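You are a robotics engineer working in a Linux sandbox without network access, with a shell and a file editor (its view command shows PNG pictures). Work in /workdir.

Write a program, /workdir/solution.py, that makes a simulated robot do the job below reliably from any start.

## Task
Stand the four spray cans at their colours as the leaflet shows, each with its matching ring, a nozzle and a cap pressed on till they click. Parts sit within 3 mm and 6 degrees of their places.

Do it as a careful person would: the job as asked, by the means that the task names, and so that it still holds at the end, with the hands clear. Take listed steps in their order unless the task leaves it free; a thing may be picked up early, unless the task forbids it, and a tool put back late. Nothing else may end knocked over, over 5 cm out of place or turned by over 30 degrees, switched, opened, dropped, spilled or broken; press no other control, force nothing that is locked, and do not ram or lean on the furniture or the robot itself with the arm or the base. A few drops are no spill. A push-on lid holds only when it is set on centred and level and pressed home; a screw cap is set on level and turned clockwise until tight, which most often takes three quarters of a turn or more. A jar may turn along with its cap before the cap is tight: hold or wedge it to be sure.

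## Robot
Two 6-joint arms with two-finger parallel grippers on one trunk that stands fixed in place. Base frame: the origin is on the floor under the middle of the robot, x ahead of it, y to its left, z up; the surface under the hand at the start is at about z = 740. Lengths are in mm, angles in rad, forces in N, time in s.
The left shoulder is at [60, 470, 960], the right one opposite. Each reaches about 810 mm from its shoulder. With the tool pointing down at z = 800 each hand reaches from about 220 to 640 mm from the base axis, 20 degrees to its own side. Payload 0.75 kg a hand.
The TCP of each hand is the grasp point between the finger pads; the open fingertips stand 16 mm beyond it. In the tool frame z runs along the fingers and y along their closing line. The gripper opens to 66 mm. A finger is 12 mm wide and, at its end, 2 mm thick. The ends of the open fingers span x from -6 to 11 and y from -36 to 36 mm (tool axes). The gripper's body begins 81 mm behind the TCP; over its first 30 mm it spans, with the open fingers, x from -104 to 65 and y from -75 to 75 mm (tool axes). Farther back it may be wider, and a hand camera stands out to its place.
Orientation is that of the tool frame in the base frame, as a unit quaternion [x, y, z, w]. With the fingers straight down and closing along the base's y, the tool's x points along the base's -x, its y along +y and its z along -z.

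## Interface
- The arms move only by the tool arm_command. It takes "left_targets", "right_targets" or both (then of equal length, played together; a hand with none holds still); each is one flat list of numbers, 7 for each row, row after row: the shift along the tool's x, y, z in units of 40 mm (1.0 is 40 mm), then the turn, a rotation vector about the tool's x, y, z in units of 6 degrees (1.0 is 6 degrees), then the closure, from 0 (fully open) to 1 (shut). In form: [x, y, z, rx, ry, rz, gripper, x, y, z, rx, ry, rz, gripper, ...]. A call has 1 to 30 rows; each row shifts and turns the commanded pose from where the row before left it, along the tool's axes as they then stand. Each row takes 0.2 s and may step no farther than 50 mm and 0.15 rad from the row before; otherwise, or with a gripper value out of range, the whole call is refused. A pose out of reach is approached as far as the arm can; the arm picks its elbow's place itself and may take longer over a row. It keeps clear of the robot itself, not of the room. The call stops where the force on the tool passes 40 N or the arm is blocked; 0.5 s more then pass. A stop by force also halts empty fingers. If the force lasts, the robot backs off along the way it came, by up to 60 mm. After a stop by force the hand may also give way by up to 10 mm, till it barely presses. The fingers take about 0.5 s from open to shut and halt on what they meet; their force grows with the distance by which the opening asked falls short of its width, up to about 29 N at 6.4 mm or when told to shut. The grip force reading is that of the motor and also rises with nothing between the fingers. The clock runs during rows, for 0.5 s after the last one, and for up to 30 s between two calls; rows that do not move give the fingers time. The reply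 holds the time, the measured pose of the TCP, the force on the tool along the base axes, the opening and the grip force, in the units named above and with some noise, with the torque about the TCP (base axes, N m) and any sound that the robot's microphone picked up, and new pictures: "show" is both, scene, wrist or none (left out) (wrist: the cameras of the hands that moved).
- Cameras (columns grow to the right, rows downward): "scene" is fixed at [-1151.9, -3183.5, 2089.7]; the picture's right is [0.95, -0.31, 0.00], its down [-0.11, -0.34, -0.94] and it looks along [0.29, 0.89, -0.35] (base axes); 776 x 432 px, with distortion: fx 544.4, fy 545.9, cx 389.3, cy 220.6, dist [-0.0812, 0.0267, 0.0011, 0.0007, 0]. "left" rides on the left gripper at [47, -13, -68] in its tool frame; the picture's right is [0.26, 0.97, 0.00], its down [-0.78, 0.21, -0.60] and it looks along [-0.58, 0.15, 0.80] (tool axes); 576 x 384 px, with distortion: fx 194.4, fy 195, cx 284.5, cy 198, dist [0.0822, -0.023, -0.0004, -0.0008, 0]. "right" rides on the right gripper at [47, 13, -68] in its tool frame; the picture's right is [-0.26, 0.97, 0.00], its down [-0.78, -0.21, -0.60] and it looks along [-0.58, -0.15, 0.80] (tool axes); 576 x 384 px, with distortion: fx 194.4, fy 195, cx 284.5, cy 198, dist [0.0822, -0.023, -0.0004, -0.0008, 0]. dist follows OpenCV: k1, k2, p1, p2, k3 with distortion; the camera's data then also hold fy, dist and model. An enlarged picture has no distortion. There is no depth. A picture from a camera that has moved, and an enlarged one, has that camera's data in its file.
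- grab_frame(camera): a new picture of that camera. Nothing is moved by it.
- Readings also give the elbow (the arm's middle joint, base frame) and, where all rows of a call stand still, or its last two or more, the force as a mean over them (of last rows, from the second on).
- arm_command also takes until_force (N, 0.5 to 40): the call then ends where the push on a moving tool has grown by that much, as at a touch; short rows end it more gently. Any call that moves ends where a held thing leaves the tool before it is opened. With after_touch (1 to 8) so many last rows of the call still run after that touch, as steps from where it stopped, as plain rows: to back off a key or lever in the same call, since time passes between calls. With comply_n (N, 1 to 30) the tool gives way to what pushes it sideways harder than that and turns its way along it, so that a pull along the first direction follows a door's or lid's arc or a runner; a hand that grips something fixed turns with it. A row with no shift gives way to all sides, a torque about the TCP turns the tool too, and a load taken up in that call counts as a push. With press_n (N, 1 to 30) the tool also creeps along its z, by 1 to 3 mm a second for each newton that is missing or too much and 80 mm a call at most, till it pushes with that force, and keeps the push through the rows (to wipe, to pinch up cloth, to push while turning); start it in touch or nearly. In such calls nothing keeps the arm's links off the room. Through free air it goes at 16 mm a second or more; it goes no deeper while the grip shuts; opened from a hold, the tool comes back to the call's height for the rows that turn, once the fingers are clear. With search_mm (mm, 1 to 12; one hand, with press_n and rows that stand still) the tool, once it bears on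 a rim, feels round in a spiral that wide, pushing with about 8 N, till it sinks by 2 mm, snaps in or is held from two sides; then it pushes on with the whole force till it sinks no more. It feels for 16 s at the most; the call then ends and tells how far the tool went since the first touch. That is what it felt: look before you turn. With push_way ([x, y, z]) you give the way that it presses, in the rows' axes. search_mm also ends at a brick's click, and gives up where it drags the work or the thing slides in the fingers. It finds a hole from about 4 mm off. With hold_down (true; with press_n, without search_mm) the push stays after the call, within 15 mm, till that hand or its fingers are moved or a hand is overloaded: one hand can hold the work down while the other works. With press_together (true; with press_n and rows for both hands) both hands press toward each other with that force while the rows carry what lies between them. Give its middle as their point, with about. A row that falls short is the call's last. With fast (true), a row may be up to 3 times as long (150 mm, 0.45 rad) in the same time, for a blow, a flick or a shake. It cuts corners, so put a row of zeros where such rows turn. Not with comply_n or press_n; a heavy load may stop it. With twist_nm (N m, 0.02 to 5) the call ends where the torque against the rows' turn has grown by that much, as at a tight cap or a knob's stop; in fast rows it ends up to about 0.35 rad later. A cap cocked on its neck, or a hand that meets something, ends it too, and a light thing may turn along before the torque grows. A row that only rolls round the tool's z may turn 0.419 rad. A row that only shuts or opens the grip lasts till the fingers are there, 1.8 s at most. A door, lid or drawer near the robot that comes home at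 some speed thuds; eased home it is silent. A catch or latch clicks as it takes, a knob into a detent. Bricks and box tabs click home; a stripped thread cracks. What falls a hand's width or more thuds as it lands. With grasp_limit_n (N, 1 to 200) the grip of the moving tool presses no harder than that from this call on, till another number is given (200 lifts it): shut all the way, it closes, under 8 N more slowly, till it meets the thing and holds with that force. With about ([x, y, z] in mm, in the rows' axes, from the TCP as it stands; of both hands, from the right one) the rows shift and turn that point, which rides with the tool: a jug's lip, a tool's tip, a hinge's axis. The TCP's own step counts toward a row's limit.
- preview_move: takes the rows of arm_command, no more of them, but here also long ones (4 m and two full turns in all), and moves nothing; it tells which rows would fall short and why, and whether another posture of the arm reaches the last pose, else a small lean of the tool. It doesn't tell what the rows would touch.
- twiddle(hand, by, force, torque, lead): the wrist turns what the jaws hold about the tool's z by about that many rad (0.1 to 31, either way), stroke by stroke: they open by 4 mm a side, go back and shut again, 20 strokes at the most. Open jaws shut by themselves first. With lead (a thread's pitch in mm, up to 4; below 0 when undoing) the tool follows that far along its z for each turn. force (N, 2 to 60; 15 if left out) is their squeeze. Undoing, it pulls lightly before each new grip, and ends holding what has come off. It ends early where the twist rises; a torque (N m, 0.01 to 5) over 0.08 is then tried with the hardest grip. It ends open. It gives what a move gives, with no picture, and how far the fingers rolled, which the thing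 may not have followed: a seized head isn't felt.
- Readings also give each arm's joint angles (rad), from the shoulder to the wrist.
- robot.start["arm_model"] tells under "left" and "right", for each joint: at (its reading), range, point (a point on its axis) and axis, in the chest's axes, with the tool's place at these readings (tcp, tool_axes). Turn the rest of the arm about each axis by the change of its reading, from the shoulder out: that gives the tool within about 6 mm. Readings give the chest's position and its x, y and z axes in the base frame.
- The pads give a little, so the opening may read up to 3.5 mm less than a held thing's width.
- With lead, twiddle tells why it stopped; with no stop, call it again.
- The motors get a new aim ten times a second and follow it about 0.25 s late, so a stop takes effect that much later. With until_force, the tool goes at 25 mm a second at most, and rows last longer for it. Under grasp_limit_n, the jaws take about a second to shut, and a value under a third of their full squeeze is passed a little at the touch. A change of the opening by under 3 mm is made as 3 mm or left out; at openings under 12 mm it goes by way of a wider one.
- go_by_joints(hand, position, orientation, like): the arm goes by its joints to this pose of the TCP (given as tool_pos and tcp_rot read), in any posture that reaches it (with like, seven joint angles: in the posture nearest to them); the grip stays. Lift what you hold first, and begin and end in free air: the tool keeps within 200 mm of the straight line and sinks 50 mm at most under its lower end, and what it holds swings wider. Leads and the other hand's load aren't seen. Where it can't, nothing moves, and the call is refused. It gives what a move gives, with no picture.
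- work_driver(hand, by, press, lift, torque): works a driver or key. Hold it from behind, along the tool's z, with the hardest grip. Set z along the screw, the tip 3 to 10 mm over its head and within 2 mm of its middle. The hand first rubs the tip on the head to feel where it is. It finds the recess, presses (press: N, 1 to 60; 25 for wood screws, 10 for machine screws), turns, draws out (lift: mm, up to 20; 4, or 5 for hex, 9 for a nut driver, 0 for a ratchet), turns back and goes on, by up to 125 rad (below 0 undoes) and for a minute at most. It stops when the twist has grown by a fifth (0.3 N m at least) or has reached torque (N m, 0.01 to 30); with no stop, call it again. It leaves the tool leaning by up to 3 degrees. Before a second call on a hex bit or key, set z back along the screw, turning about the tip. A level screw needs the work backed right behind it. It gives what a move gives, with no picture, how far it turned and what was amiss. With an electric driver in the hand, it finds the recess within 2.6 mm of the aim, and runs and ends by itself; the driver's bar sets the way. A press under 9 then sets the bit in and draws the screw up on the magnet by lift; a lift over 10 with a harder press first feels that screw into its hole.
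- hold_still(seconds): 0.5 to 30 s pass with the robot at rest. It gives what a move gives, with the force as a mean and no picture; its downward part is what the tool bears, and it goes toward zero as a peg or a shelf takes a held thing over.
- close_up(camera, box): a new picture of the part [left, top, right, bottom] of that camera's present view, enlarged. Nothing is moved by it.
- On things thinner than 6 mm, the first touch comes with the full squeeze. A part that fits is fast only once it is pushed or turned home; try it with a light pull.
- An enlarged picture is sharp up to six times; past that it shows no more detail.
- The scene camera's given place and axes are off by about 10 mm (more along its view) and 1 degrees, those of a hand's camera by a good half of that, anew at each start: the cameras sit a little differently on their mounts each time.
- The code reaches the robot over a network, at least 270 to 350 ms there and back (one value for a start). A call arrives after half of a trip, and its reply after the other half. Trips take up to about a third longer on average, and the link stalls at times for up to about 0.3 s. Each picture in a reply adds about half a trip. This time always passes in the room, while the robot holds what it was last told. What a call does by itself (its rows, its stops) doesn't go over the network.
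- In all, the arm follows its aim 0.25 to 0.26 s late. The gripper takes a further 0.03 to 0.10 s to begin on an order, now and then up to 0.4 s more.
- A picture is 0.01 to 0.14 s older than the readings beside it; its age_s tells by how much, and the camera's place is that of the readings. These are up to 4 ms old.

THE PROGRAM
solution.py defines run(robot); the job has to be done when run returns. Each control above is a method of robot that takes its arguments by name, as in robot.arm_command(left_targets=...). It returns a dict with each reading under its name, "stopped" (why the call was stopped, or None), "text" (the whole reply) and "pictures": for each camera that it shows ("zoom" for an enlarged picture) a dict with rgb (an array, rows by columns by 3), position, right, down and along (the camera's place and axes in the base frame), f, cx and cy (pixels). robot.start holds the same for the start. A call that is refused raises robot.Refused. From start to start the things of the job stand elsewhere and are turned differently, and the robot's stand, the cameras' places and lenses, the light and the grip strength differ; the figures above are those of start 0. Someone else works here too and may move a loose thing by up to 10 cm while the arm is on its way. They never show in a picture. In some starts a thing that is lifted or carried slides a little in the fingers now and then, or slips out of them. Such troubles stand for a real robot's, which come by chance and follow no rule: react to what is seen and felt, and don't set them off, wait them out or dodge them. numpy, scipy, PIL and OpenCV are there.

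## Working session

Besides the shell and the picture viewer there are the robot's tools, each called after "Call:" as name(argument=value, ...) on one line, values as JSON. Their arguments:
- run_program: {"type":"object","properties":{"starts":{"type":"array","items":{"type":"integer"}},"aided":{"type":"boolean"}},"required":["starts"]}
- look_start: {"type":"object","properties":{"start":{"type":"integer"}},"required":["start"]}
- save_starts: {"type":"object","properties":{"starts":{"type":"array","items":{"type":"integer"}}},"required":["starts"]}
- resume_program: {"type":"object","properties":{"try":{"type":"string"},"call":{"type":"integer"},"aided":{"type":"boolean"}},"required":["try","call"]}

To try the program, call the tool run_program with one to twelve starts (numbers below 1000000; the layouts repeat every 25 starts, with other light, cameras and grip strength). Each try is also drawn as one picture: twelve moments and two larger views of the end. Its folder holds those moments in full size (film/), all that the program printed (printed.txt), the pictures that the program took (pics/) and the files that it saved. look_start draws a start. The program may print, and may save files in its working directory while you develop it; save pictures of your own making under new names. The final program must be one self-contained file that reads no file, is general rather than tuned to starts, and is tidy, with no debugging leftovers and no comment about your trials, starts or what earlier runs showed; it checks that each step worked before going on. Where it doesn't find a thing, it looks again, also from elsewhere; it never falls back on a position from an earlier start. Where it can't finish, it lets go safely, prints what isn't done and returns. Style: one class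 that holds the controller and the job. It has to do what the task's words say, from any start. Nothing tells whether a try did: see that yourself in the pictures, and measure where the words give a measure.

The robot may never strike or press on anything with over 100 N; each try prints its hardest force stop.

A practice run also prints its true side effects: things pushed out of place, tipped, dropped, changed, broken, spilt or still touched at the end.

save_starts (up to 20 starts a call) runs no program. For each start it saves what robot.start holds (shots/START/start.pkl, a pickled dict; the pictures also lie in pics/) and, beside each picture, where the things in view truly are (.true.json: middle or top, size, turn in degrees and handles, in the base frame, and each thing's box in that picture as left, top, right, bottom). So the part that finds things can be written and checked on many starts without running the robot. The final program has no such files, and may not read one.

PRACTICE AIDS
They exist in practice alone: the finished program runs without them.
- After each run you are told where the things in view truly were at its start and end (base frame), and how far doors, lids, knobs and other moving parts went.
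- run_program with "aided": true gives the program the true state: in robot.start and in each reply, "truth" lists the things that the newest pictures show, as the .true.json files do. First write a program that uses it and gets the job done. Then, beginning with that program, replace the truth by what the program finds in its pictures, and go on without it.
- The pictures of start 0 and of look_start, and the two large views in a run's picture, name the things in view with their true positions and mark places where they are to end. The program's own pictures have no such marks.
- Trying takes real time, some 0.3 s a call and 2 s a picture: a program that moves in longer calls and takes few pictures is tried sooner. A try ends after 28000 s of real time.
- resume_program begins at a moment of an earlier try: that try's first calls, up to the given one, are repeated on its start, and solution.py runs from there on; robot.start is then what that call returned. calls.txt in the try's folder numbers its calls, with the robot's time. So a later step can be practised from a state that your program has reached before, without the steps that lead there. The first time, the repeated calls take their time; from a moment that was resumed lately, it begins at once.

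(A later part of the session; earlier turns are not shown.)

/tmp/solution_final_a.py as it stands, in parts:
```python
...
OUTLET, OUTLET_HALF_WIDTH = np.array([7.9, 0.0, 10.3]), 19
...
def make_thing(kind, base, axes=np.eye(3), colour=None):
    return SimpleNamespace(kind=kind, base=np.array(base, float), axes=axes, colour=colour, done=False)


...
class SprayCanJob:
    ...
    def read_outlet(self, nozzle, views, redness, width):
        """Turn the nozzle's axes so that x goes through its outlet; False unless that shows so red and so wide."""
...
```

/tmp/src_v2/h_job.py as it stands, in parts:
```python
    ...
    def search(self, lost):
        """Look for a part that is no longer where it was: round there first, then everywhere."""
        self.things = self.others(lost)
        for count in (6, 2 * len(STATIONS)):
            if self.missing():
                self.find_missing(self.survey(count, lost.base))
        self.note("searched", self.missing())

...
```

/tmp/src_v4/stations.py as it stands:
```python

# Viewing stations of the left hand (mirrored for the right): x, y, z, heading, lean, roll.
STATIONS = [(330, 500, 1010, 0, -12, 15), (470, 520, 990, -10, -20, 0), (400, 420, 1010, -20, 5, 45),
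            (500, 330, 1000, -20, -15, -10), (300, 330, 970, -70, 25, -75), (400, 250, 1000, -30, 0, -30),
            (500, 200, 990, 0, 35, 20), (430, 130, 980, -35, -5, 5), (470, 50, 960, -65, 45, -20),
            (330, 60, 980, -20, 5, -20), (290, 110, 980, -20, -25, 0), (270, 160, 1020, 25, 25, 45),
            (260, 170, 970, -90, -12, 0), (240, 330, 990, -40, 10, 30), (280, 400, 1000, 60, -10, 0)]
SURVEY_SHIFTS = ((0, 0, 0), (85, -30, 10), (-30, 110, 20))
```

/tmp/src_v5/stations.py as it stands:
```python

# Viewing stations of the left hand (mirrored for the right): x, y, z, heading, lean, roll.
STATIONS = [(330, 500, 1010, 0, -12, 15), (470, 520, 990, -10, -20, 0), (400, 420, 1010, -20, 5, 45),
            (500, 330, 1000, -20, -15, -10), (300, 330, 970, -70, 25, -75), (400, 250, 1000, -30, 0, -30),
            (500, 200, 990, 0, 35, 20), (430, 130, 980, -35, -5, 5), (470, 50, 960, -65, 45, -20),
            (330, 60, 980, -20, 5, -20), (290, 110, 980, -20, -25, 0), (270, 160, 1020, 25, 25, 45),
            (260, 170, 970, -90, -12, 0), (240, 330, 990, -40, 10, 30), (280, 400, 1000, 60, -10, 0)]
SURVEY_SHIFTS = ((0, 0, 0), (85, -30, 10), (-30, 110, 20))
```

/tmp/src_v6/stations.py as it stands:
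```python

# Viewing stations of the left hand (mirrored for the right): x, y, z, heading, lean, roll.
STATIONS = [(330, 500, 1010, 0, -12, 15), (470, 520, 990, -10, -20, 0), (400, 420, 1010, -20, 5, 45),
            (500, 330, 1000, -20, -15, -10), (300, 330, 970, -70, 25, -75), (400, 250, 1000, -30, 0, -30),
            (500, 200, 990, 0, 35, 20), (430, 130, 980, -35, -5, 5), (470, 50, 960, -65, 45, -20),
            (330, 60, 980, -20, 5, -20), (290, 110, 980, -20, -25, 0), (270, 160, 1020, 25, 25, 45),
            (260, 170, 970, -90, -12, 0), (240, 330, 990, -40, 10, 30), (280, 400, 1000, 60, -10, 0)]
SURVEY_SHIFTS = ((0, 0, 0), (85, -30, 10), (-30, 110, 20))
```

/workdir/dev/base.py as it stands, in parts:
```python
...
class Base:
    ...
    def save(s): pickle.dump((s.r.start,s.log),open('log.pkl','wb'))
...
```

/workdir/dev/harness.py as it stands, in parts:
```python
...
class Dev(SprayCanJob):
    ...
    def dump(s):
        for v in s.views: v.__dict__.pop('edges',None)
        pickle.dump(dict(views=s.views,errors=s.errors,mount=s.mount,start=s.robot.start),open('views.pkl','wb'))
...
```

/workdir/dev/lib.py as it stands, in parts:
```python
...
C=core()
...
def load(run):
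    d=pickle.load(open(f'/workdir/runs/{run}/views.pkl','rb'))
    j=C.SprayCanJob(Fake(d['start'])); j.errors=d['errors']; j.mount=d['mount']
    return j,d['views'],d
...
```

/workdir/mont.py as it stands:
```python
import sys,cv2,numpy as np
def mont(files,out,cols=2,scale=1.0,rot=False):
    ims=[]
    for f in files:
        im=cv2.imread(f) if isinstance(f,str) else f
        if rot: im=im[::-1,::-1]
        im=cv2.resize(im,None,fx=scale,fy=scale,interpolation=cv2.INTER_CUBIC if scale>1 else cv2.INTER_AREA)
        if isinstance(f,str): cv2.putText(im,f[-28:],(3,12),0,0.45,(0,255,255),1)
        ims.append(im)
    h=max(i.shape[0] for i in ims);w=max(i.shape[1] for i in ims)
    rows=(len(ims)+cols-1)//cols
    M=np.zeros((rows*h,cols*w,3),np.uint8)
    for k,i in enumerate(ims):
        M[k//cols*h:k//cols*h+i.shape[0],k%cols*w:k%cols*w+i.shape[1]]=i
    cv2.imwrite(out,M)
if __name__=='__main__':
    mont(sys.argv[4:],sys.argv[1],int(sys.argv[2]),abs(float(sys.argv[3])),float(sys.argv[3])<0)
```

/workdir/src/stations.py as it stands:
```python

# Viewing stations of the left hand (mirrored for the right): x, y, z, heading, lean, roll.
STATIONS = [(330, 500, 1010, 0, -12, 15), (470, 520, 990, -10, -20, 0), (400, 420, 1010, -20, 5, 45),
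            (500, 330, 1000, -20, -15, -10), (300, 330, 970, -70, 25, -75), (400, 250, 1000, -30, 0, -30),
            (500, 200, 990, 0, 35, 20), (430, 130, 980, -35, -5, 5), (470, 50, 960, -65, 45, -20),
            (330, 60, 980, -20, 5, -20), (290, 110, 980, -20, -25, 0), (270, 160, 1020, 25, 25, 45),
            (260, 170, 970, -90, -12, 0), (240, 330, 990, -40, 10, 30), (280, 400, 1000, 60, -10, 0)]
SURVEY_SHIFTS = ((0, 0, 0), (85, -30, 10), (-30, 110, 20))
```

```bash
cd /workdir; cat > dev/t64.py <<'E'
from lib import *
import re
rows=[]
for run in sys.argv[1:]:
    run=os.path.basename(run)
    try: j,V,d=load(run)
    except Exception: continue
    L=open(f'/workdir/runs/{run}/log.txt').read().split('\n')
    S=[t for v in V for t in v.truth if t['name']=='can stand'][-1]
    cur=None
    for l in L:
        m=re.search(r'PLAN nozzle (\w+) \S+ (\w+) \S+ (\d+) .* True',l)
        if m: cur=dict(col=m[1],hand=m[2],lean=int(m[3]),hov=0,press=[],low=[])
        elif 'PLAN' in l: cur=None
        if not cur: continue
        m=re.search(r'outlet (\S+) (\d+) (\d+)',l)
        if m: cur['out']=(float(m[1]),int(m[2]),int(m[3]))
        m=re.search(r'target .* v(\d+)',l)
        if m: cur['v']=int(m[1])
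        m=re.match(r'(hover|  lower|  press \d+) .*?\[(.*?)\] \[(.*?)\]',l)
        if m:
            r=[float(x) for x in m[3].split()]
            if m[1]=='hover': cur['hov']+=1
            cur['press' if 'press' in m[1] else 'low'].append(r[2])
        if 'delivered True' in l and 'v' in cur:
            v=V[cur['v']]; held=[t for t in v.things if t.kind=='nozzle' and not t.done and t.base[2]>870]
            tr=[t for t in V[cur['v']-1].truth if t['name']=='white nozzle' and t['centre'][2]>896]
            if not(held and tr): cur=None; continue
            est=np.degrees(np.arctan2(held[0].axes[1,0],held[0].axes[0,0]))+90
            w=lambda a:(a+180)%360-180
            fin=[t['yaw'] for u in V[cur['v']+1:] for t in u.truth if t['name']=='white nozzle' and 889<t['centre'][2]<892 and abs(t['centre'][1]-tr[0]['centre'][1])<20]
            if fin:
                rows.append((w(fin[-1]-S['yaw']),w(tr[0]['yaw']-est),w(est-S['yaw']),cur['low'][-1],(cur['press'] or [0])[-1],cur['lean'],cur['hand']=='left',*cur['out'],cur['hov']))
                if abs(rows[-1][0])>=2.5: print(run,cur['col'],np.round(rows[-1],1))
            cur=None
R=np.array(rows,float); np.save('/tmp/R.npy',R)
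print(len(R),'final, true-est at hover, est-stand, tool spin low, press, lean, left, red, turn, width, hov'); print(R.mean(0)); print(R.std(0))
for h in (0,1):
    r=R[R[:,6]==h]; print('left' if h else 'right',len(r),r[:,:5].mean(0),r[:,:5].std(0))
print(np.corrcoef(R[:,:6].T)[0])
E
cd dev; python3 t64.py ../runs/02[5-9]_* ../runs/03[12]_*
```

```text
025_start16 green [  3.    1.6  -3.6  -0.1  -0.1  25.    0.    0.3 356.   40.    1. ]
025_start2 green [-3.  -2.1  4.1  0.3 -0.  32.   1.   0.3  5.  27.   1. ]
029_start53 yellow [  3.    3.8 -11.8   0.1  -0.2  50.    0.    0.3 349.   43.    1. ]
031_start55 yellow [ 3.   1.2  0.8  0.1  0.1 44.   0.   0.3  0.  42.   1. ]
031_start55 green [  3.    0.8  -9.8   0.2   0.1  32.    0.    0.3 349.   41.    1. ]
186 final, true-est at hover, est-stand, tool spin low, press, lean, left, red, turn, width, hov
[  0.04   0.04  -0.42   0.01  -0.    27.3    0.49   0.27 165.92  38.78   1.02]
[  1.2    1.23   3.86   0.15   0.21  13.37   0.5    0.01 176.64   2.1    0.22]
right 94 [ 0.8   0.92 -1.31  0.05 -0.12] [0.95 0.88 4.28 0.15 0.18]
left 92 [-0.74 -0.87  0.49 -0.04  0.12] [0.88 0.82 3.13 0.14 0.16]
[ 1.    0.77 -0.31  0.17 -0.22  0.08]
```

```bash
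cd /workdir/dev; python3 - <<'E'
import re
s=open('t64.py').read()
s=s.replace("*cur['out'],cur['hov']))","*cur['out'],cur['hov'],*geo(V[cur['v']-1],held[0]))); keep.append((run,V[cur['v']-1],held[0],tr[0]['yaw'],j.wood))")
s=s.replace("rows=[]","""rows=[]; keep=[]
def geo(v,t):
    x,y,z=(v.origin-t.base-t.axes[:,2]*10)@t.axes
    return np.degrees(np.arctan2(y,x)),np.degrees(np.arctan2(z,np.hypot(x,y)))""")
s+='''
pickle.dump(keep,open('/tmp/keep.pkl','wb'))
az,el=np.radians(R[:,-2]),np.radians(R[:,-1])
for name,A in (('sin',np.c_[np.sin(az)]),('sin,hand',np.c_[np.sin(az),R[:,6]*2-1]),('sin,tan,hand',np.c_[np.sin(az),np.sin(az)*np.tan(el),R[:,6]*2-1])):
    c=np.linalg.lstsq(A,R[:,1],rcond=None)[0]; print(name,c,(R[:,1]-A@c).std())
for lo,hi in ((-90,-40),(-40,-25),(-25,-10),(-10,0),(0,10),(10,25),(25,40),(40,90)):
    m=(R[:,-2]>lo)&(R[:,-2]<=hi); print(lo,hi,m.sum(),R[m,1].mean().round(2) if m.any() else '',R[m,1].std().round(2) if m.any() else '')
'''
open('t64.py','w').write(s)
E
python3 t64.py ../runs/02[5-9]_* ../runs/03[12]_*
```

```text
025_start16 green [  3.    1.6  -3.6  -0.1  -0.1  25.    0.    0.3 356.   40.    1.   23.7  35.2]
025_start2 green [-3.  -2.1  4.1  0.3 -0.  32.   1.   0.3  5.  27.   1.  66.  30.8]
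029_start53 yellow [  3.    3.8 -11.8   0.1  -0.2  50.    0.    0.3 349.   43.    1.   35.3  11.4]
031_start55 yellow [ 3.   1.2  0.8  0.1  0.1 44.   0.   0.3  0.  42.   1.  30.5 20.1]
031_start55 green [  3.    0.8  -9.8   0.2   0.1  32.    0.    0.3 349.   41.    1.   31.   32.7]
186 final, true-est at hover, est-stand, tool spin low, press, lean, left, red, turn, width, hov
[  0.04   0.04  -0.42   0.01  -0.    27.3    0.49   0.27 165.92  38.78   1.02   1.03  34.24]
[  1.2    1.23   3.86   0.15   0.21  13.37   0.5    0.01 176.64   2.1    0.22  50.18  13.65]
right 94 [ 0.8   0.92 -1.31  0.05 -0.12] [0.95 0.88 4.28 0.15 0.18]
left 92 [-0.74 -0.87  0.49 -0.04  0.12] [0.88 0.82 3.13 0.14 0.16]
[ 1.    0.77 -0.31  0.17 -0.22  0.08]
sin [2.33] 0.8779394591531217
sin,hand [ 1.28 -0.57] 0.7752409981422685
sin,tan,hand [ 1.82 -0.55 -0.52] 0.7703825015104784
-90 -40 2 -1.09 0.03
-40 -25 22 -1.37 0.63
-25 -10 43 -0.91 0.64
-10 0 11 -0.52 0.79
0 10 19 0.37 1.11
10 25 53 0.78 0.7
25 40 17 1.63 1.0
40 90 6 0.42 1.15
```

```bash
cd /workdir/dev; cat > t65.py <<'E'
from lib import *
K=pickle.load(open('/tmp/keep.pkl','rb')); R=np.load('/tmp/R.npy')
j,_,_=load('032_start63')
w=lambda a:(a+180)%360-180
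woods={}
def test():
    E=[]
    for run,v,t,yaw,wood in K:
        j.wood=np.array([205.,175,128])
        n=C.make_thing('nozzle',t.base,t.axes)
        ok=j.read_outlet(n,[v],0.12,20)
        E.append(w(yaw-np.degrees(np.arctan2(n.axes[1,0],n.axes[0,0]))-90) if ok else np.nan)
    E=np.array(E); m=np.isfinite(E)&(np.abs(E)<20); L=R[:,6]==1
    final=R[:,0]-R[:,1]+E
    return 'n %d  rms %.2f  left %.2f right %.2f max %.1f | final rms %.2f max %.1f'%(m.sum(),np.sqrt((E[m]**2).mean()),E[m&L].mean(),E[m&~L].mean(),np.abs(E[m]).max(),np.sqrt((final[m]**2).mean()),np.abs(final[m]).max())
for r in (7.3,7.5,7.7,7.9,8.1,8.3,8.5):
    for h in (10.0,10.3,10.6):
        C.OUTLET[:]=r,0,h; print(r,h,test())
E
python3 t65.py
```

```text
7.3 10.0 n 173  rms 3.26  left -1.73 right 3.05 max 11.1 | final rms 3.22 max 11.0
7.3 10.3 n 173  rms 2.81  left -1.55 right 2.34 max 12.1 | final rms 2.72 max 12.0
7.3 10.6 n 173  rms 2.48  left -1.44 right 1.80 max 12.1 | final rms 2.39 max 12.0
7.5 10.0 n 173  rms 2.52  left -1.75 right 2.24 max 7.5 | final rms 2.47 max 6.0
7.5 10.3 n 173  rms 2.11  left -1.42 right 1.72 max 7.5 | final rms 2.05 max 7.0
7.5 10.6 n 173  rms 1.85  left -1.20 right 1.37 max 7.1 | final rms 1.77 max 7.0
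7.7 10.0 n 173  rms 1.99  left -1.47 right 1.68 max 4.5 | final rms 1.96 max 4.0
7.7 10.3 n 173  rms 1.65  left -1.19 right 1.31 max 5.5 | final rms 1.59 max 4.0
7.7 10.6 n 173  rms 1.37  left -0.95 right 0.91 max 4.5 | final rms 1.33 max 3.0
7.9 10.0 n 173  rms 1.56  left -1.16 right 1.18 max 3.8 | final rms 1.55 max 3.0
7.9 10.3 n 173  rms 1.26  left -0.91 right 0.95 max 3.8 | final rms 1.22 max 3.0
7.9 10.6 n 173  rms 1.01  left -0.62 right 0.58 max 3.8 | final rms 1.01 max 3.0
8.1 10.0 n 173  rms 1.20  left -0.80 right 0.75 max 3.3 | final rms 1.17 max 4.0
8.1 10.3 n 173  rms 0.98  left -0.55 right 0.50 max 4.1 | final rms 0.95 max 5.0
8.1 10.6 n 173  rms 0.88  left -0.34 right 0.29 max 4.1 | final rms 0.85 max 5.0
8.3 10.0 n 173  rms 1.08  left -0.40 right 0.33 max 4.1 | final rms 1.07 max 5.0
8.3 10.3 n 173  rms 0.98  left -0.16 right 0.16 max 5.1 | final rms 0.96 max 6.0
8.3 10.6 n 173  rms 0.96  left 0.08 right -0.05 max 5.1 | final rms 0.97 max 6.0
8.5 10.0 n 173  rms 1.42  left 0.20 right 0.03 max 5.1 | final rms 1.41 max 6.0
8.5 10.3 n 173  rms 1.25  left 0.23 right -0.04 max 6.1 | final rms 1.23 max 7.0
8.5 10.6 n 173  rms 1.33  left 0.51 right -0.26 max 7.1 | final rms 1.36 max 8.0
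```

```bash
cd /workdir && ls && diff solution.py /tmp/solution_final_a.py && wc solution.py && ls runs | tail -10 && grep -n "OUTLET" -r src | head
```

```text
__pycache__
dev
ed.py
final.py
lay.py
mk.sh
mont.py
pics
runs
seg.sh
shots
solution.py
src
start0
sum.sh
 1470  9944 82382 solution.py
032_start77
032_start78
033_start68
033_start69
033_start70
033_start72
033_start73
033_start74
033_start75
033_start76
src/a_shapes.py:63:OUTLET, OUTLET_HALF_WIDTH = np.array([7.9, 0.0, 10.3]), 19
src/g_handle.py:19:        points, red, count = nozzle.base + turned @ OUTLET, 0.0, 0
src/g_handle.py:26:        covered = sum(np.roll(contrast, step) for step in range(-OUTLET_HALF_WIDTH, OUTLET_HALF_WIDTH + 1))
```

```bash
cd /workdir && cat solution.py | sed -n 1,420p
```

```text
"""Stand four spray cans in their stand and press a ring, a nozzle and a cap on each."""
from contextlib import suppress
from itertools import product
from types import SimpleNamespace

import cv2
import numpy as np
from scipy.spatial import ConvexHull
from scipy.spatial.transform import Rotation

HANDS = ("left", "right")
SIDE = {"left": 1, "right": -1}
UP = np.array([0.0, 0.0, 1.0])

# Arm (mm, rad). Joints: waist, shoulder, elbow, forearm roll, wrist pitch, wrist roll.
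UPPER_ARM = np.array([59.55, 0.0, 300.0])
FOREARM, WRIST_TO_TCP, ARM_SPAN = 300.0, 199.7, 775.0
FRICTION = np.radians([0.2, 1.05, 0.5, 0.2, 0.33, 0.3])
CREEP_TIME = np.array([1.0, 30.0, 5.0, 1.5, 1.5, 1.0])
SAG = np.array([0.0, 0.32, 0.18, 1.5, 0.7, 0.0]) * 1e-2
CALIBRATION_SPREAD = np.r_[np.radians([1, 0.6, 0.8, 2, 2, 2]), 6, 6, 8, np.radians([0.6] * 3)]

JOINT_LOW, JOINT_HIGH = np.array([-2.0, -1.6, 0.1, -2.5, -1.6, -2.65]), np.array([2.0, 1.12, 2.9, 2.5, 2.05, 2.65])
ROBOT_FRONT, ROBOT_TOP = 188.0, 835.0
PARKING = np.array([290.0, 480.0, 1040.0])

# One finger in the tool frame, y counted from its inner face: a roomy outline, and the faces of a close one.
FINGER = np.array([[0, 0, 16.5], [11, 0, 16.5], [0, 2.5, 16.5], [11, 2.5, 16.5], [25, -1, -48],
                   [25, 26, -45], [-27, -1, -52], [-27, 24, -52], [24, 27, -64], [-27, -1, -75]], float)
FINGER_FACES = ConvexHull([[0, 0, 15.5], [10, 0, 15.5], [0, 2, 15.5], [10, 2, 15.5], [22, 3, -45], [22, 25, -45],
                           [-17, 3, -45], [-17, 24, -45], [24, 27, -64], [-24, 3, -75]]).equations

# Turned shapes, from their underside up: solid bands (inner radius, outer radius, bottom, top)
# and the circles (radius, height) that show as edges.
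BANDS = {
    "can": [(0, 25.8, 0, 106.3), (0, 20, 106.3, 111), (0, 16.2, 116.2, 124.2), (0, 15, 111, 125), (0, 2, 125, 131)],
    "ring": [(22.4, 25.9, 0, 8), (16.6, 23.4, 5.5, 9.6), (16.6, 20.9, 9.6, 11.2)],
    "nozzle": [(0, 7.5, 0, 13.8), (0, 6.5, 13.8, 14.9)],
    "cap": [(16.5, 18.6, 0, 28.4), (0, 17.1, 27.5, 30)],
    "socket": [(26.6, 31, 0, 20.6), (28.4, 30.5, 20.6, 22.4)],
}
CIRCLES = {
    "can": [(25.8, 0), (25.8, 24.6), (25.8, 67.6), (25.8, 101.8), (25.8, 106.3), (21.8, 106.3), (16, 116.2),
            (16.2, 124.2), (14.9, 125.1), (2, 130.6)],
    "ring": [(22.4, 0), (25.9, 0), (25.9, 8), (20.9, 11.2), (16.6, 11.2), (16.6, 5.5)],
    "nozzle": [(2.8, 0), (7.5, 0), (7.5, 13.8), (6.5, 14.9)],
    "cap": [(16.5, 0), (18.6, 0), (18.6, 28.4), (17.1, 30)],
    "socket": [(26.6, 20.6), (31, 22)],
}
RADIUS = {kind: bands[0][1] for kind, bands in BANDS.items()}
HEIGHT = {kind: bands[-1][3] for kind, bands in BANDS.items()}
SMALL_PARTS = ("ring", "nozzle", "cap")
COLOURS = ("red", "yellow", "green", "blue")
WOOD = np.array([205.0, 180.0, 135.0])
TABLE_TOP, BOARD_SIZE, BOARD_THICKNESS, PLATE_TOP = 740.0, (320, 780), 8.0, 18.0
LEAFLET_GAP, LEAFLET_LEAN, LEAFLET_ROOM = 20.0, np.radians(26), np.array([120.0, 560.0, 305.0])
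SOCKET_PITCH, TAG_TO_SOCKET, TAG_SIZE, CAN_BAND_HEIGHT = 80.0, 44.0, (22, 66), 46.0

# The map of the table seen from above: its cell size, its height, how much higher each kind of part shows its colour,
# and the x and y of the cells.
CELL, MAP_HEIGHT, OVER_MAP = 2.0, TABLE_TOP + 14, {"can": 20, "ring": 0, "nozzle": 2, "cap": 12}
MAP = np.dstack(np.meshgrid(np.arange(190, 790, CELL), np.arange(-660, 700, CELL), indexing="ij"))

# Shapes are fitted on pictures that are blurred less and less (mm); the search for a part begins at its grain.
BLURS, GRAIN = (3.0, 1.8, 1.0, 0.6, 0.3, 0.15, 0.0), {"can": 3.0, "ring": 1.0, "nozzle": 1.0, "cap": 1.0}

# How well a part has to match the viewing stations' pictures, and how it may have come to rest other than upright:
# its tilt, how far that may be off (rad) and how much higher than the ground it may be (mm).
CONVINCING = {"can": 0.27, "ring": 0.32, "nozzle": 0.34, "cap": 0.34}
LYING, PROPPED, PERCHED = (np.pi / 2, 0.0, 0), (1.45, 0.4, 18), (0.2, 0.25, 18)
TIPPED = {"can": (LYING, PROPPED, PERCHED), "ring": (), "nozzle": (LYING,), "cap": (LYING,)}

# How each kind of part is handled, in the leaflet's order (mm, N):
#   holds        points of the pads (tool frame) that may go on the part's axis, each with its height over the
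#                part's underside; the first is the usual one
#   rise, slack  how far over a grasp the hand looks at the part, and how much it may miss the grasp's height
#   seat         how high the part's underside ends above that of the socket or can that takes it
#   overlap, aim how far above the seat the two first meet, and how well they have to be in line there
#   click        how far above the seat the part rests before it is pressed, and forces, the pushes then tried
HANDLING = {
    "can": SimpleNamespace(holds=[((4, 0, 0), 80), ((5, 0, 8), 80), ((5, 0, 8), 60), ((5, 0, 8), 42), ((5, 0, 8), 97)],
                           rise=78, slack=3.0, seat=0.0, overlap=22.5, aim=1.2),
    "ring": SimpleNamespace(holds=[((7, 0, 12.5), 7.7), ((7, 0, 12.5), 3.2)],
                            rise=26, slack=1.0, seat=105.8, overlap=19.5, aim=1.2,
                            click=2.5, forces=(12, 20, 27, 32, 37, 42, 47, 52)),
    "nozzle": SimpleNamespace(holds=[((7, 0, 12.5), 9), ((7, 0, 13), 11.5), ((7, 0, 13), 6)],
                              rise=26, slack=1.3, seat=125.5, overlap=5.5, aim=0.7,
                              click=4.0, forces=(8, 12, 16, 20, 25, 27)),
    "cap": SimpleNamespace(holds=[((5, 0, 7), 20), ((6, 0, 11), 24), ((6, 0, 11), 10)],
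                           rise=36, slack=2.5, seat=117.0, overlap=23.5, aim=1.2,
                           click=3.0, forces=(12, 18, 24, 30, 36, 42)),
}
CAN_MASS = 0.2
OUTLET, OUTLET_HALF_WIDTH = np.array([7.9, 0.0, 10.3]), 19

# The fingers' lean from a part's axis and their heading round it (degrees); flat leans serve lying parts only.
LEANS, FLAT_LEANS = (5, 15, 25, 32, 38, 44, 50, 56, 62, 70), (80, 90, 105, 120, 132, 140)
HEADINGS = np.arange(0, 360, 10)
TURNED = (HEADINGS[:, None] + HEADINGS) % 360 // 10
# A held nozzle's outlet has to face the hand's own camera, or else away from it, to be shown to the other hand.
OFF_CAMERA = np.abs(HEADINGS - 180)
FACING_COST = np.where(OFF_CAMERA <= 60, (np.maximum(OFF_CAMERA - 30, 0) / 20) ** 2, np.inf)
AVERTED_COST = np.where(OFF_CAMERA >= 140, 4 + ((OFF_CAMERA - 180) / 20) ** 2, np.inf)
SHOWING_PLACE, SHOWING_DISTANCE = np.array([330.0, 0.0, 900.0]), 170.0
# A part is carried low and slowly (mm a row), by way of a place to one side if need be, to just before the stand.
CARRY_PACE, PORCHES = 14.0, (95, 125, 155)
DETOURS = sorted(np.mgrid[-160:161:40, -160:161:40].reshape(2, -1).T, key=np.linalg.norm)
# A part that does not go in is tried this much farther from the camera, which tells distance least well, and aside.
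AIM_OFFSETS = ((0.3, 0), (1.9, 0), (-1.3, 0), (0.3, 1.5), (0.3, -1.5), (3.5, 0), (-2.9, 0), (0.3, 0))

# Viewing stations of the left hand (mirrored for the right): x, y, z, heading, lean, roll.
STATIONS = [(330, 500, 1010, 0, -12, 15), (470, 520, 990, -10, -20, 0), (400, 420, 1010, -20, 5, 45),
            (500, 330, 1000, -20, -15, -10), (300, 330, 970, -70, 25, -75), (400, 250, 1000, -30, 0, -30),
            (500, 200, 990, 0, 35, 20), (430, 130, 980, -35, -5, 5), (470, 50, 960, -65, 45, -20),
            (330, 60, 980, -20, 5, -20), (290, 110, 980, -20, -25, 0), (270, 160, 1020, 25, 25, 45),
            (260, 170, 970, -90, -12, 0), (240, 330, 990, -40, 10, 30), (280, 400, 1000, 60, -10, 0)]
SURVEY_SHIFTS = ((0, 0, 0), (85, -30, 10), (-30, 110, 20))


def rot_y(angle):
    c, s = np.cos(angle), np.sin(angle)
    return np.array([[c, 0, s], [0, 1, 0], [-s, 0, c]])


def rot_z(angle):
    c, s = np.cos(angle), np.sin(angle)
    return np.array([[c, -s, 0], [s, c, 0], [0, 0, 1]])


def turn(vector):
    return Rotation.from_rotvec(vector).as_matrix()


def turn_between(a, b):
    """Rotation vector, in the base frame, that takes orientation a to b."""
    return Rotation.from_matrix(b @ a.T).as_rotvec()


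def unit(v):
    return v / np.maximum(np.linalg.norm(v, axis=-1, keepdims=True), 1e-9)


def tool_axes(heading, lean, roll=0.0):
    """Tool orientation with the fingers leaning from straight down toward a heading (degrees)."""
    return rot_z(np.radians(heading)) @ rot_y(np.radians(180 - lean)) @ rot_z(np.radians(roll))


def edge_field(rgb):
    """Edges as vectors at twice their angle, about 1 long whatever the contrast."""
    soft = cv2.GaussianBlur(np.sqrt(rgb.astype(np.float32)), (0, 0), 0.8)
    gx, gy = cv2.Sobel(soft, -1, 1, 0), cv2.Sobel(soft, -1, 0, 1)
    add = np.ones((1, 3), np.float32)
    along, across = cv2.transform(gx * gx - gy * gy, add), cv2.transform(2 * gx * gy, add)
    strength = np.sqrt(cv2.magnitude(along, across)) + 1e-3
    level = 2 * strength * (cv2.GaussianBlur(strength, (0, 0), 3) + max(np.median(strength[::4, ::4]), 0.3))
    return np.dstack([along / level, across / level])


def sample(image, pixels):
    flat = np.asarray(pixels, np.float32).reshape(-1, pixels.shape[-2], 2)
    return cv2.remap(image, flat, None, cv2.INTER_LINEAR).reshape(pixels.shape[:-1] + image.shape[2:])


def hidden_by(thing, points, eye):
    """Which points the thing hides from the eye."""
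    start = (points - thing.base) @ thing.axes
    way = (eye - thing.base) @ thing.axes - start
    nearest = -(start[:, :2] * way[:, :2]).sum(1) / ((way[:, :2] ** 2).sum(1) + 1e-9)
    hidden = np.zeros(len(points), bool)
    for inner, outer, bottom, top in BANDS[thing.kind]:
        ends = (np.array([[bottom + 0.2], [top - 0.2]]) - start[:, 2]) / (way[:, 2] + 1e-9)
        first, last = np.clip(np.sort(ends, axis=0), 0, 1)
        radii = [np.linalg.norm(start[:, :2] + t[:, None] * way[:, :2], axis=1)
                 for t in (np.clip(nearest, first, last), first, last)]
        hidden |= (last > first) & (radii[0] < outer - 0.3) & (np.maximum(radii[1], radii[2]) > inner + 0.3)
    return hidden


def outline(thing, eye, step=2.0):
    """Points on the edges that the thing shows to the eye, and the directions of these edges."""
    points, tangents = [], []
    for radius, height in CIRCLES[thing.kind]:
        angle = np.linspace(0, 2 * np.pi, int(np.clip(2 * np.pi * radius / step, 10, 64)), endpoint=False)
        points.append(np.c_[radius * np.cos(angle), radius * np.sin(angle), np.full(len(angle), height)])
        tangents.append(np.c_[-np.sin(angle), np.cos(angle), 0 * angle])
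    x, y, _ = (eye - thing.base) @ thing.axes
    for _, radius, bottom, top in BANDS[thing.kind]:
        if 5 < top - bottom and radius < np.hypot(x, y) and any(abs(radius - r) < 0.01 for r, _ in CIRCLES[thing.kind]):
            height = np.linspace(bottom, top, int(np.clip((top - bottom) / step * 1.5, 4, 30)) + 2)[1:-1]
            for side in (1, -1):
                angle = np.arctan2(y, x) + side * np.arccos(radius / np.hypot(x, y))
                points.append(radius * np.array([np.cos(angle), np.sin(angle), 0]) + np.outer(height, UP))
                tangents.append(np.tile(UP, (len(height), 1)))
    points, tangents = thing.base + np.vstack(points) @ thing.axes.T, np.vstack(tangents) @ thing.axes.T
    shown = ~hidden_by(thing, points, eye)
    return points[shown], tangents[shown]


def make_thing(kind, base, axes=np.eye(3), colour=None):
    return SimpleNamespace(kind=kind, base=np.array(base, float), axes=axes, colour=colour, done=False)


def middle(thing):
    return thing.base + thing.axes[:, 2] * HEIGHT[thing.kind] / 2


def upended(thing):
    """The same thing in the same place, turned end over end."""
    return make_thing(thing.kind, 2 * middle(thing) - thing.base, thing.axes * [1, -1, -1])


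def freedoms(shifts=(), turns=()):
    """The ways a thing may lie off its expected pose, as rows of a shift (mm) and a turn (rad)."""
    return np.array([np.r_[s, 0, 0, 0] for s in shifts] + [np.r_[0, 0, 0, t] for t in turns], float)


def ramp(value, low, high):
    return np.clip((value - low) / (high - low), 0, 1)


def tints(rgb, wood):
    """How much each pixel has of each colour that matters, from 0 to 1, judged against the board's wood."""
    r, g, b = np.moveaxis(rgb * (WOOD / wood), -1, 0)
    top = np.maximum(np.maximum(r, g), b)
    scale = np.maximum(top, 70)
    least = np.minimum(np.minimum(r, g), b)
    around = cv2.medianBlur(np.minimum(least, 255).astype(np.uint8), 25)
    return {"red": ramp((r - np.maximum(g, b)) / scale, 0.25, 0.42),
            "yellow": ramp((np.minimum(r, g) - b) / scale, 0.36, 0.48),
            "green": ramp((g - np.maximum(r, b)) / scale, 0.1, 0.25),
            "blue": ramp((b - np.maximum(r, g)) / scale, 0.14, 0.26),
            "white": ramp(least / np.maximum(around, 90), 1.1, 1.3) * ramp(least / scale, 0.72, 0.84),
            "dark": ramp(top, 95, 70),
            "wood": ramp((r - b) / scale, 0.12, 0.2)}


def spots(mask, zone, patch, surround, count):
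    """The places in a zone of the map where the mask best fills one range of radii and leaves another empty."""
    radius = np.hypot(*np.mgrid[-30:31, -30:31]) * CELL
    inside, outside = ((low <= radius) & (radius <= high) for low, high in (patch, surround))
    match = cv2.filter2D(mask.astype(np.float32), -1, inside / inside.sum() - outside / outside.sum())
    found = []
    while len(found) < count and match.max() > 0.2:
        peak = np.unravel_index(match.argmax(), match.shape)
        found += [MAP[peak]] * bool(zone[peak])
        match[np.linalg.norm(MAP - MAP[peak], axis=2) < 1.5 * patch[1] + 5] = 0
    return found


def blobs(mask):
    """The map points of each connected patch of the mask, largest first."""
    _, labels, stats, _ = cv2.connectedComponentsWithStats((mask > 0.5).astype(np.uint8))
    order = np.argsort(-stats[1:, cv2.CC_STAT_AREA])[:12] + 1
    return [MAP[labels == label] for label in order]


def extents(points):
    """The width and length of the rectangle that is spread as the points are."""
    return np.sqrt(12 * np.abs(np.linalg.eigvalsh(np.cov(points.T, bias=True))))


def make_slab(centre, axes, size):
    return SimpleNamespace(centre=np.array(centre, float), axes=axes, half=np.array(size) / 2)


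def slab_distance(slab, points):
    beyond = np.abs((points - slab.centre) @ slab.axes) - slab.half
    return np.linalg.norm(np.maximum(beyond, 0), axis=-1) + np.minimum(beyond.max(-1), 0)


def thing_distance(thing, points):
    local = (points - thing.base) @ thing.axes
    radius, height = np.hypot(local[..., 0], local[..., 1]), local[..., 2]
    return np.min([np.hypot(np.maximum(radius - outer, 0), np.maximum(np.abs(height - top / 2) - top / 2, 0))
                   for _, outer, _, top in BANDS[thing.kind][::2]], axis=0)


def hull_points(kind):
    """Points round a part, in its own frame."""
    angle = np.linspace(0, 2 * np.pi, 12, endpoint=False)
    return np.vstack([np.c_[outer * np.cos(angle), outer * np.sin(angle), np.full(12, z)]
                      for _, outer, bottom, top in BANDS[kind] for z in (bottom, top)])




class SprayCanJob:
    """Two-arm controller and the assembly job."""

    def __init__(self, robot):
        self.robot = robot
        self.state = dict(robot.start)
        chest = np.array(self.state["chest position"]).round()
        self.shoulder = {h: chest + self.state["arm_model"][h]["point"][1] for h in HANDS}
        self.errors = {h: np.zeros(12) for h in HANDS}
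        self.mount = {}
        self.aim = {h: self.read_pose(h) for h in HANDS}
        self.closure = {h: 0.0 for h in HANDS}
        self.held = {h: None for h in HANDS}
        self.hand_shapes = {(h, kind): self.hand_points(h, self.opening(kind)) for h in HANDS for kind in HANDLING}
        self.clicks, self.given_up, self.parked, self.failed_grasps = 0, 0, set(), []
        self.things, self.forgotten, self.sockets, self.slabs = [], [], {}, {}
        self.table = TABLE_TOP
        self.wood = self.to_tags = self.last_moved = None

    # ------------------------------------------------------------------ kinematics

    def links(self, hand, q):
        """Elbow, wrist, TCP and tool axes at the joint angles q."""
        axes = rot_z(q[0]) @ rot_y(q[1])
        elbow = self.shoulder[hand] + axes @ UPPER_ARM
        axes = axes @ rot_y(q[2])
        wrist = elbow + axes[:, 2] * FOREARM
        axes = axes @ rot_z(q[3]) @ rot_y(q[4]) @ rot_z(q[5])
        return elbow, wrist, wrist + axes[:, 2] * WRIST_TO_TCP, axes

    def forward(self, hand, q):
        return self.links(hand, q)[2:]

    def inverse(self, hand, position, axes, near=None):
        """Elbow-up joint angles for a pose, with the forearm rolled most like near, or else the wrist most at ease."""
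        w = position - axes[:, 2] * WRIST_TO_TCP - self.shoulder[hand]
        upper, crank = np.linalg.norm(UPPER_ARM), np.arctan2(UPPER_ARM[0], UPPER_ARM[2])
        bend = np.arccos(np.clip((w @ w - upper ** 2 - FOREARM ** 2) / (2 * upper * FOREARM), -1, 1))
        waist = np.arctan2(w[1], w[0])
        pitch = np.arctan2(np.hypot(w[0], w[1]), w[2])
        pitch -= np.arctan2(FOREARM * np.sin(bend), upper + FOREARM * np.cos(bend))
        m = (rot_z(waist) @ rot_y(pitch + bend)).T @ axes
        postures = [np.array([waist, pitch - crank, bend + crank, np.arctan2(s * m[1, 2], s * m[0, 2]),
                              s * np.arccos(np.clip(m[2, 2], -1, 1)), np.arctan2(s * m[2, 1], -s * m[2, 0])])
                    for s in (1, -1)]
        return min(postures, key=self.strain if near is None else lambda q: -np.cos(q[3] - near[3]))

    @staticmethod
    def strain(q):
        """How twisted the wrist is; very large beyond the joints' ranges."""
        return 0.3 * abs(q[3]) + 0.15 * q[5] ** 2 + 0.7 * (q[4] < 0) + 1e3 * ((q < JOINT_LOW) | (q > JOINT_HIGH)).sum()

    def reach(self, hand, position, axes):
        return np.linalg.norm(position - axes[:, 2] * WRIST_TO_TCP - self.shoulder[hand])

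    def sag(self, hand, q, load):
        """How far each joint gives under the weight of the arm and a load (kg)."""
        elbow, wrist, tcp, axes = self.links(hand, q)
        shoulder, fore = self.shoulder[hand], unit(wrist - elbow)
        across = rot_z(q[0])[:, 1]
        masses = [(0.79, shoulder + 0.65 * (elbow - shoulder)), (0.73, elbow + 0.63 * (wrist - elbow)),
                  (0.7, wrist + axes @ [-12, 0, 85]), (load, tcp)]
        hinges = [(shoulder, across, 0), (elbow, across, 1), (wrist, fore, 2),
                  (wrist, unit(np.cross(fore, axes[:, 2])), 2)]
        torque = [sum(m * 0.00981 * np.cross(UP, c - p) @ axis for m, c in masses[first:])
                  for p, axis, first in hinges]
        return SAG * np.r_[0, torque, 0]

    def read_pose(self, hand):
        return (np.array(self.state[hand + "_tool_pos"], float),
                Rotation.from_quat(self.state[hand + "_tcp_rot"]).as_matrix())

    def read_joints(self, hand):
        s = -SIDE[hand]
        return np.delete(self.state[hand + "_joint angles"], 2) * [s, 1, 1, s, 1, s]

    def corrected(self, hand, q, position, axes, offsets):
        """The true pose of the tool where the motors read the joint angles q and the given pose."""
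        (read_at, read_axes), (true_at, true_axes) = self.forward(hand, q), self.forward(hand, q + offsets)
        return position + true_at - read_at, true_axes @ read_axes.T @ axes

    def pose(self, hand):
        return self.corrected(hand, self.read_joints(hand), *self.read_pose(hand), self.errors[hand][:6])

    def joints(self, hand):
        return self.inverse(hand, *self.pose(hand), near=self.read_joints(hand))

    def width(self, hand):
        return self.state[hand + "_width"]

    def holding(self, hand):
        return bool(self.held[hand]) and abs(self.width(hand) + 1.5 - 2 * RADIUS[self.held[hand].kind]) < 4

    # ------------------------------------------------------------------ motion

    def call(self, name, **arguments):
        reply = getattr(self.robot, name)(**arguments)
        self.state.update(reply)
        self.clicks += any(word in line for line in reply["text"].splitlines() if line.startswith("heard")
                           for word in ("snap", "click"))
        return reply

    def motor_pose(self, hand, q, push=0.0):
        """The pose to command so that the arm rests at the true joint angles q, pushing down with so many newtons."""
        load = CAN_MASS if self.held[hand] and self.held[hand].kind == "can" else 0.0
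        return self.forward(hand, q - self.errors[hand][:6] - self.sag(hand, q, load - push / 9.81))

    def send(self, hand, poses):
        """Command motor poses, a row or more for each; False if the hand stops, falls short or loses its load."""
        rows = []
        for position, axes in poses:
            here, facing = self.aim[hand]
            shift, spin = position - here, facing.T @ turn_between(facing, axes)
            count = int(max(np.linalg.norm(shift) / 48, np.linalg.norm(spin) / 0.145)) + 1
            for i in range(count):
                step = (facing @ turn(spin * i / count)).T @ shift / count
                rows.append(np.r_[step / 40, spin / count / np.radians(6), self.closure[hand]])
            self.aim[hand] = position, axes
        loaded = self.holding(hand)
        most = 8 if loaded else 30
        for first in range(0, len(rows), most):
            reply = self.call("arm_command", **{hand + "_targets": np.ravel(rows[first:first + most]).tolist()})
            if reply["stopped"] or "out of reach" in reply["text"] or loaded and not self.holding(hand):
                return self.halted(hand)
        return True

    def go_by_joints(self, hand, q):
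        position, axes = self.motor_pose(hand, q)
        s = -SIDE[hand]
        reply = self.call("go_by_joints", hand=hand, position=position.tolist(),
                          orientation=Rotation.from_matrix(axes).as_quat().tolist(),
                          like=np.insert(q * [s, 1, 1, s, 1, s], 2, 0.0).tolist())
        self.aim[hand] = position, axes
        return not reply["stopped"]
```

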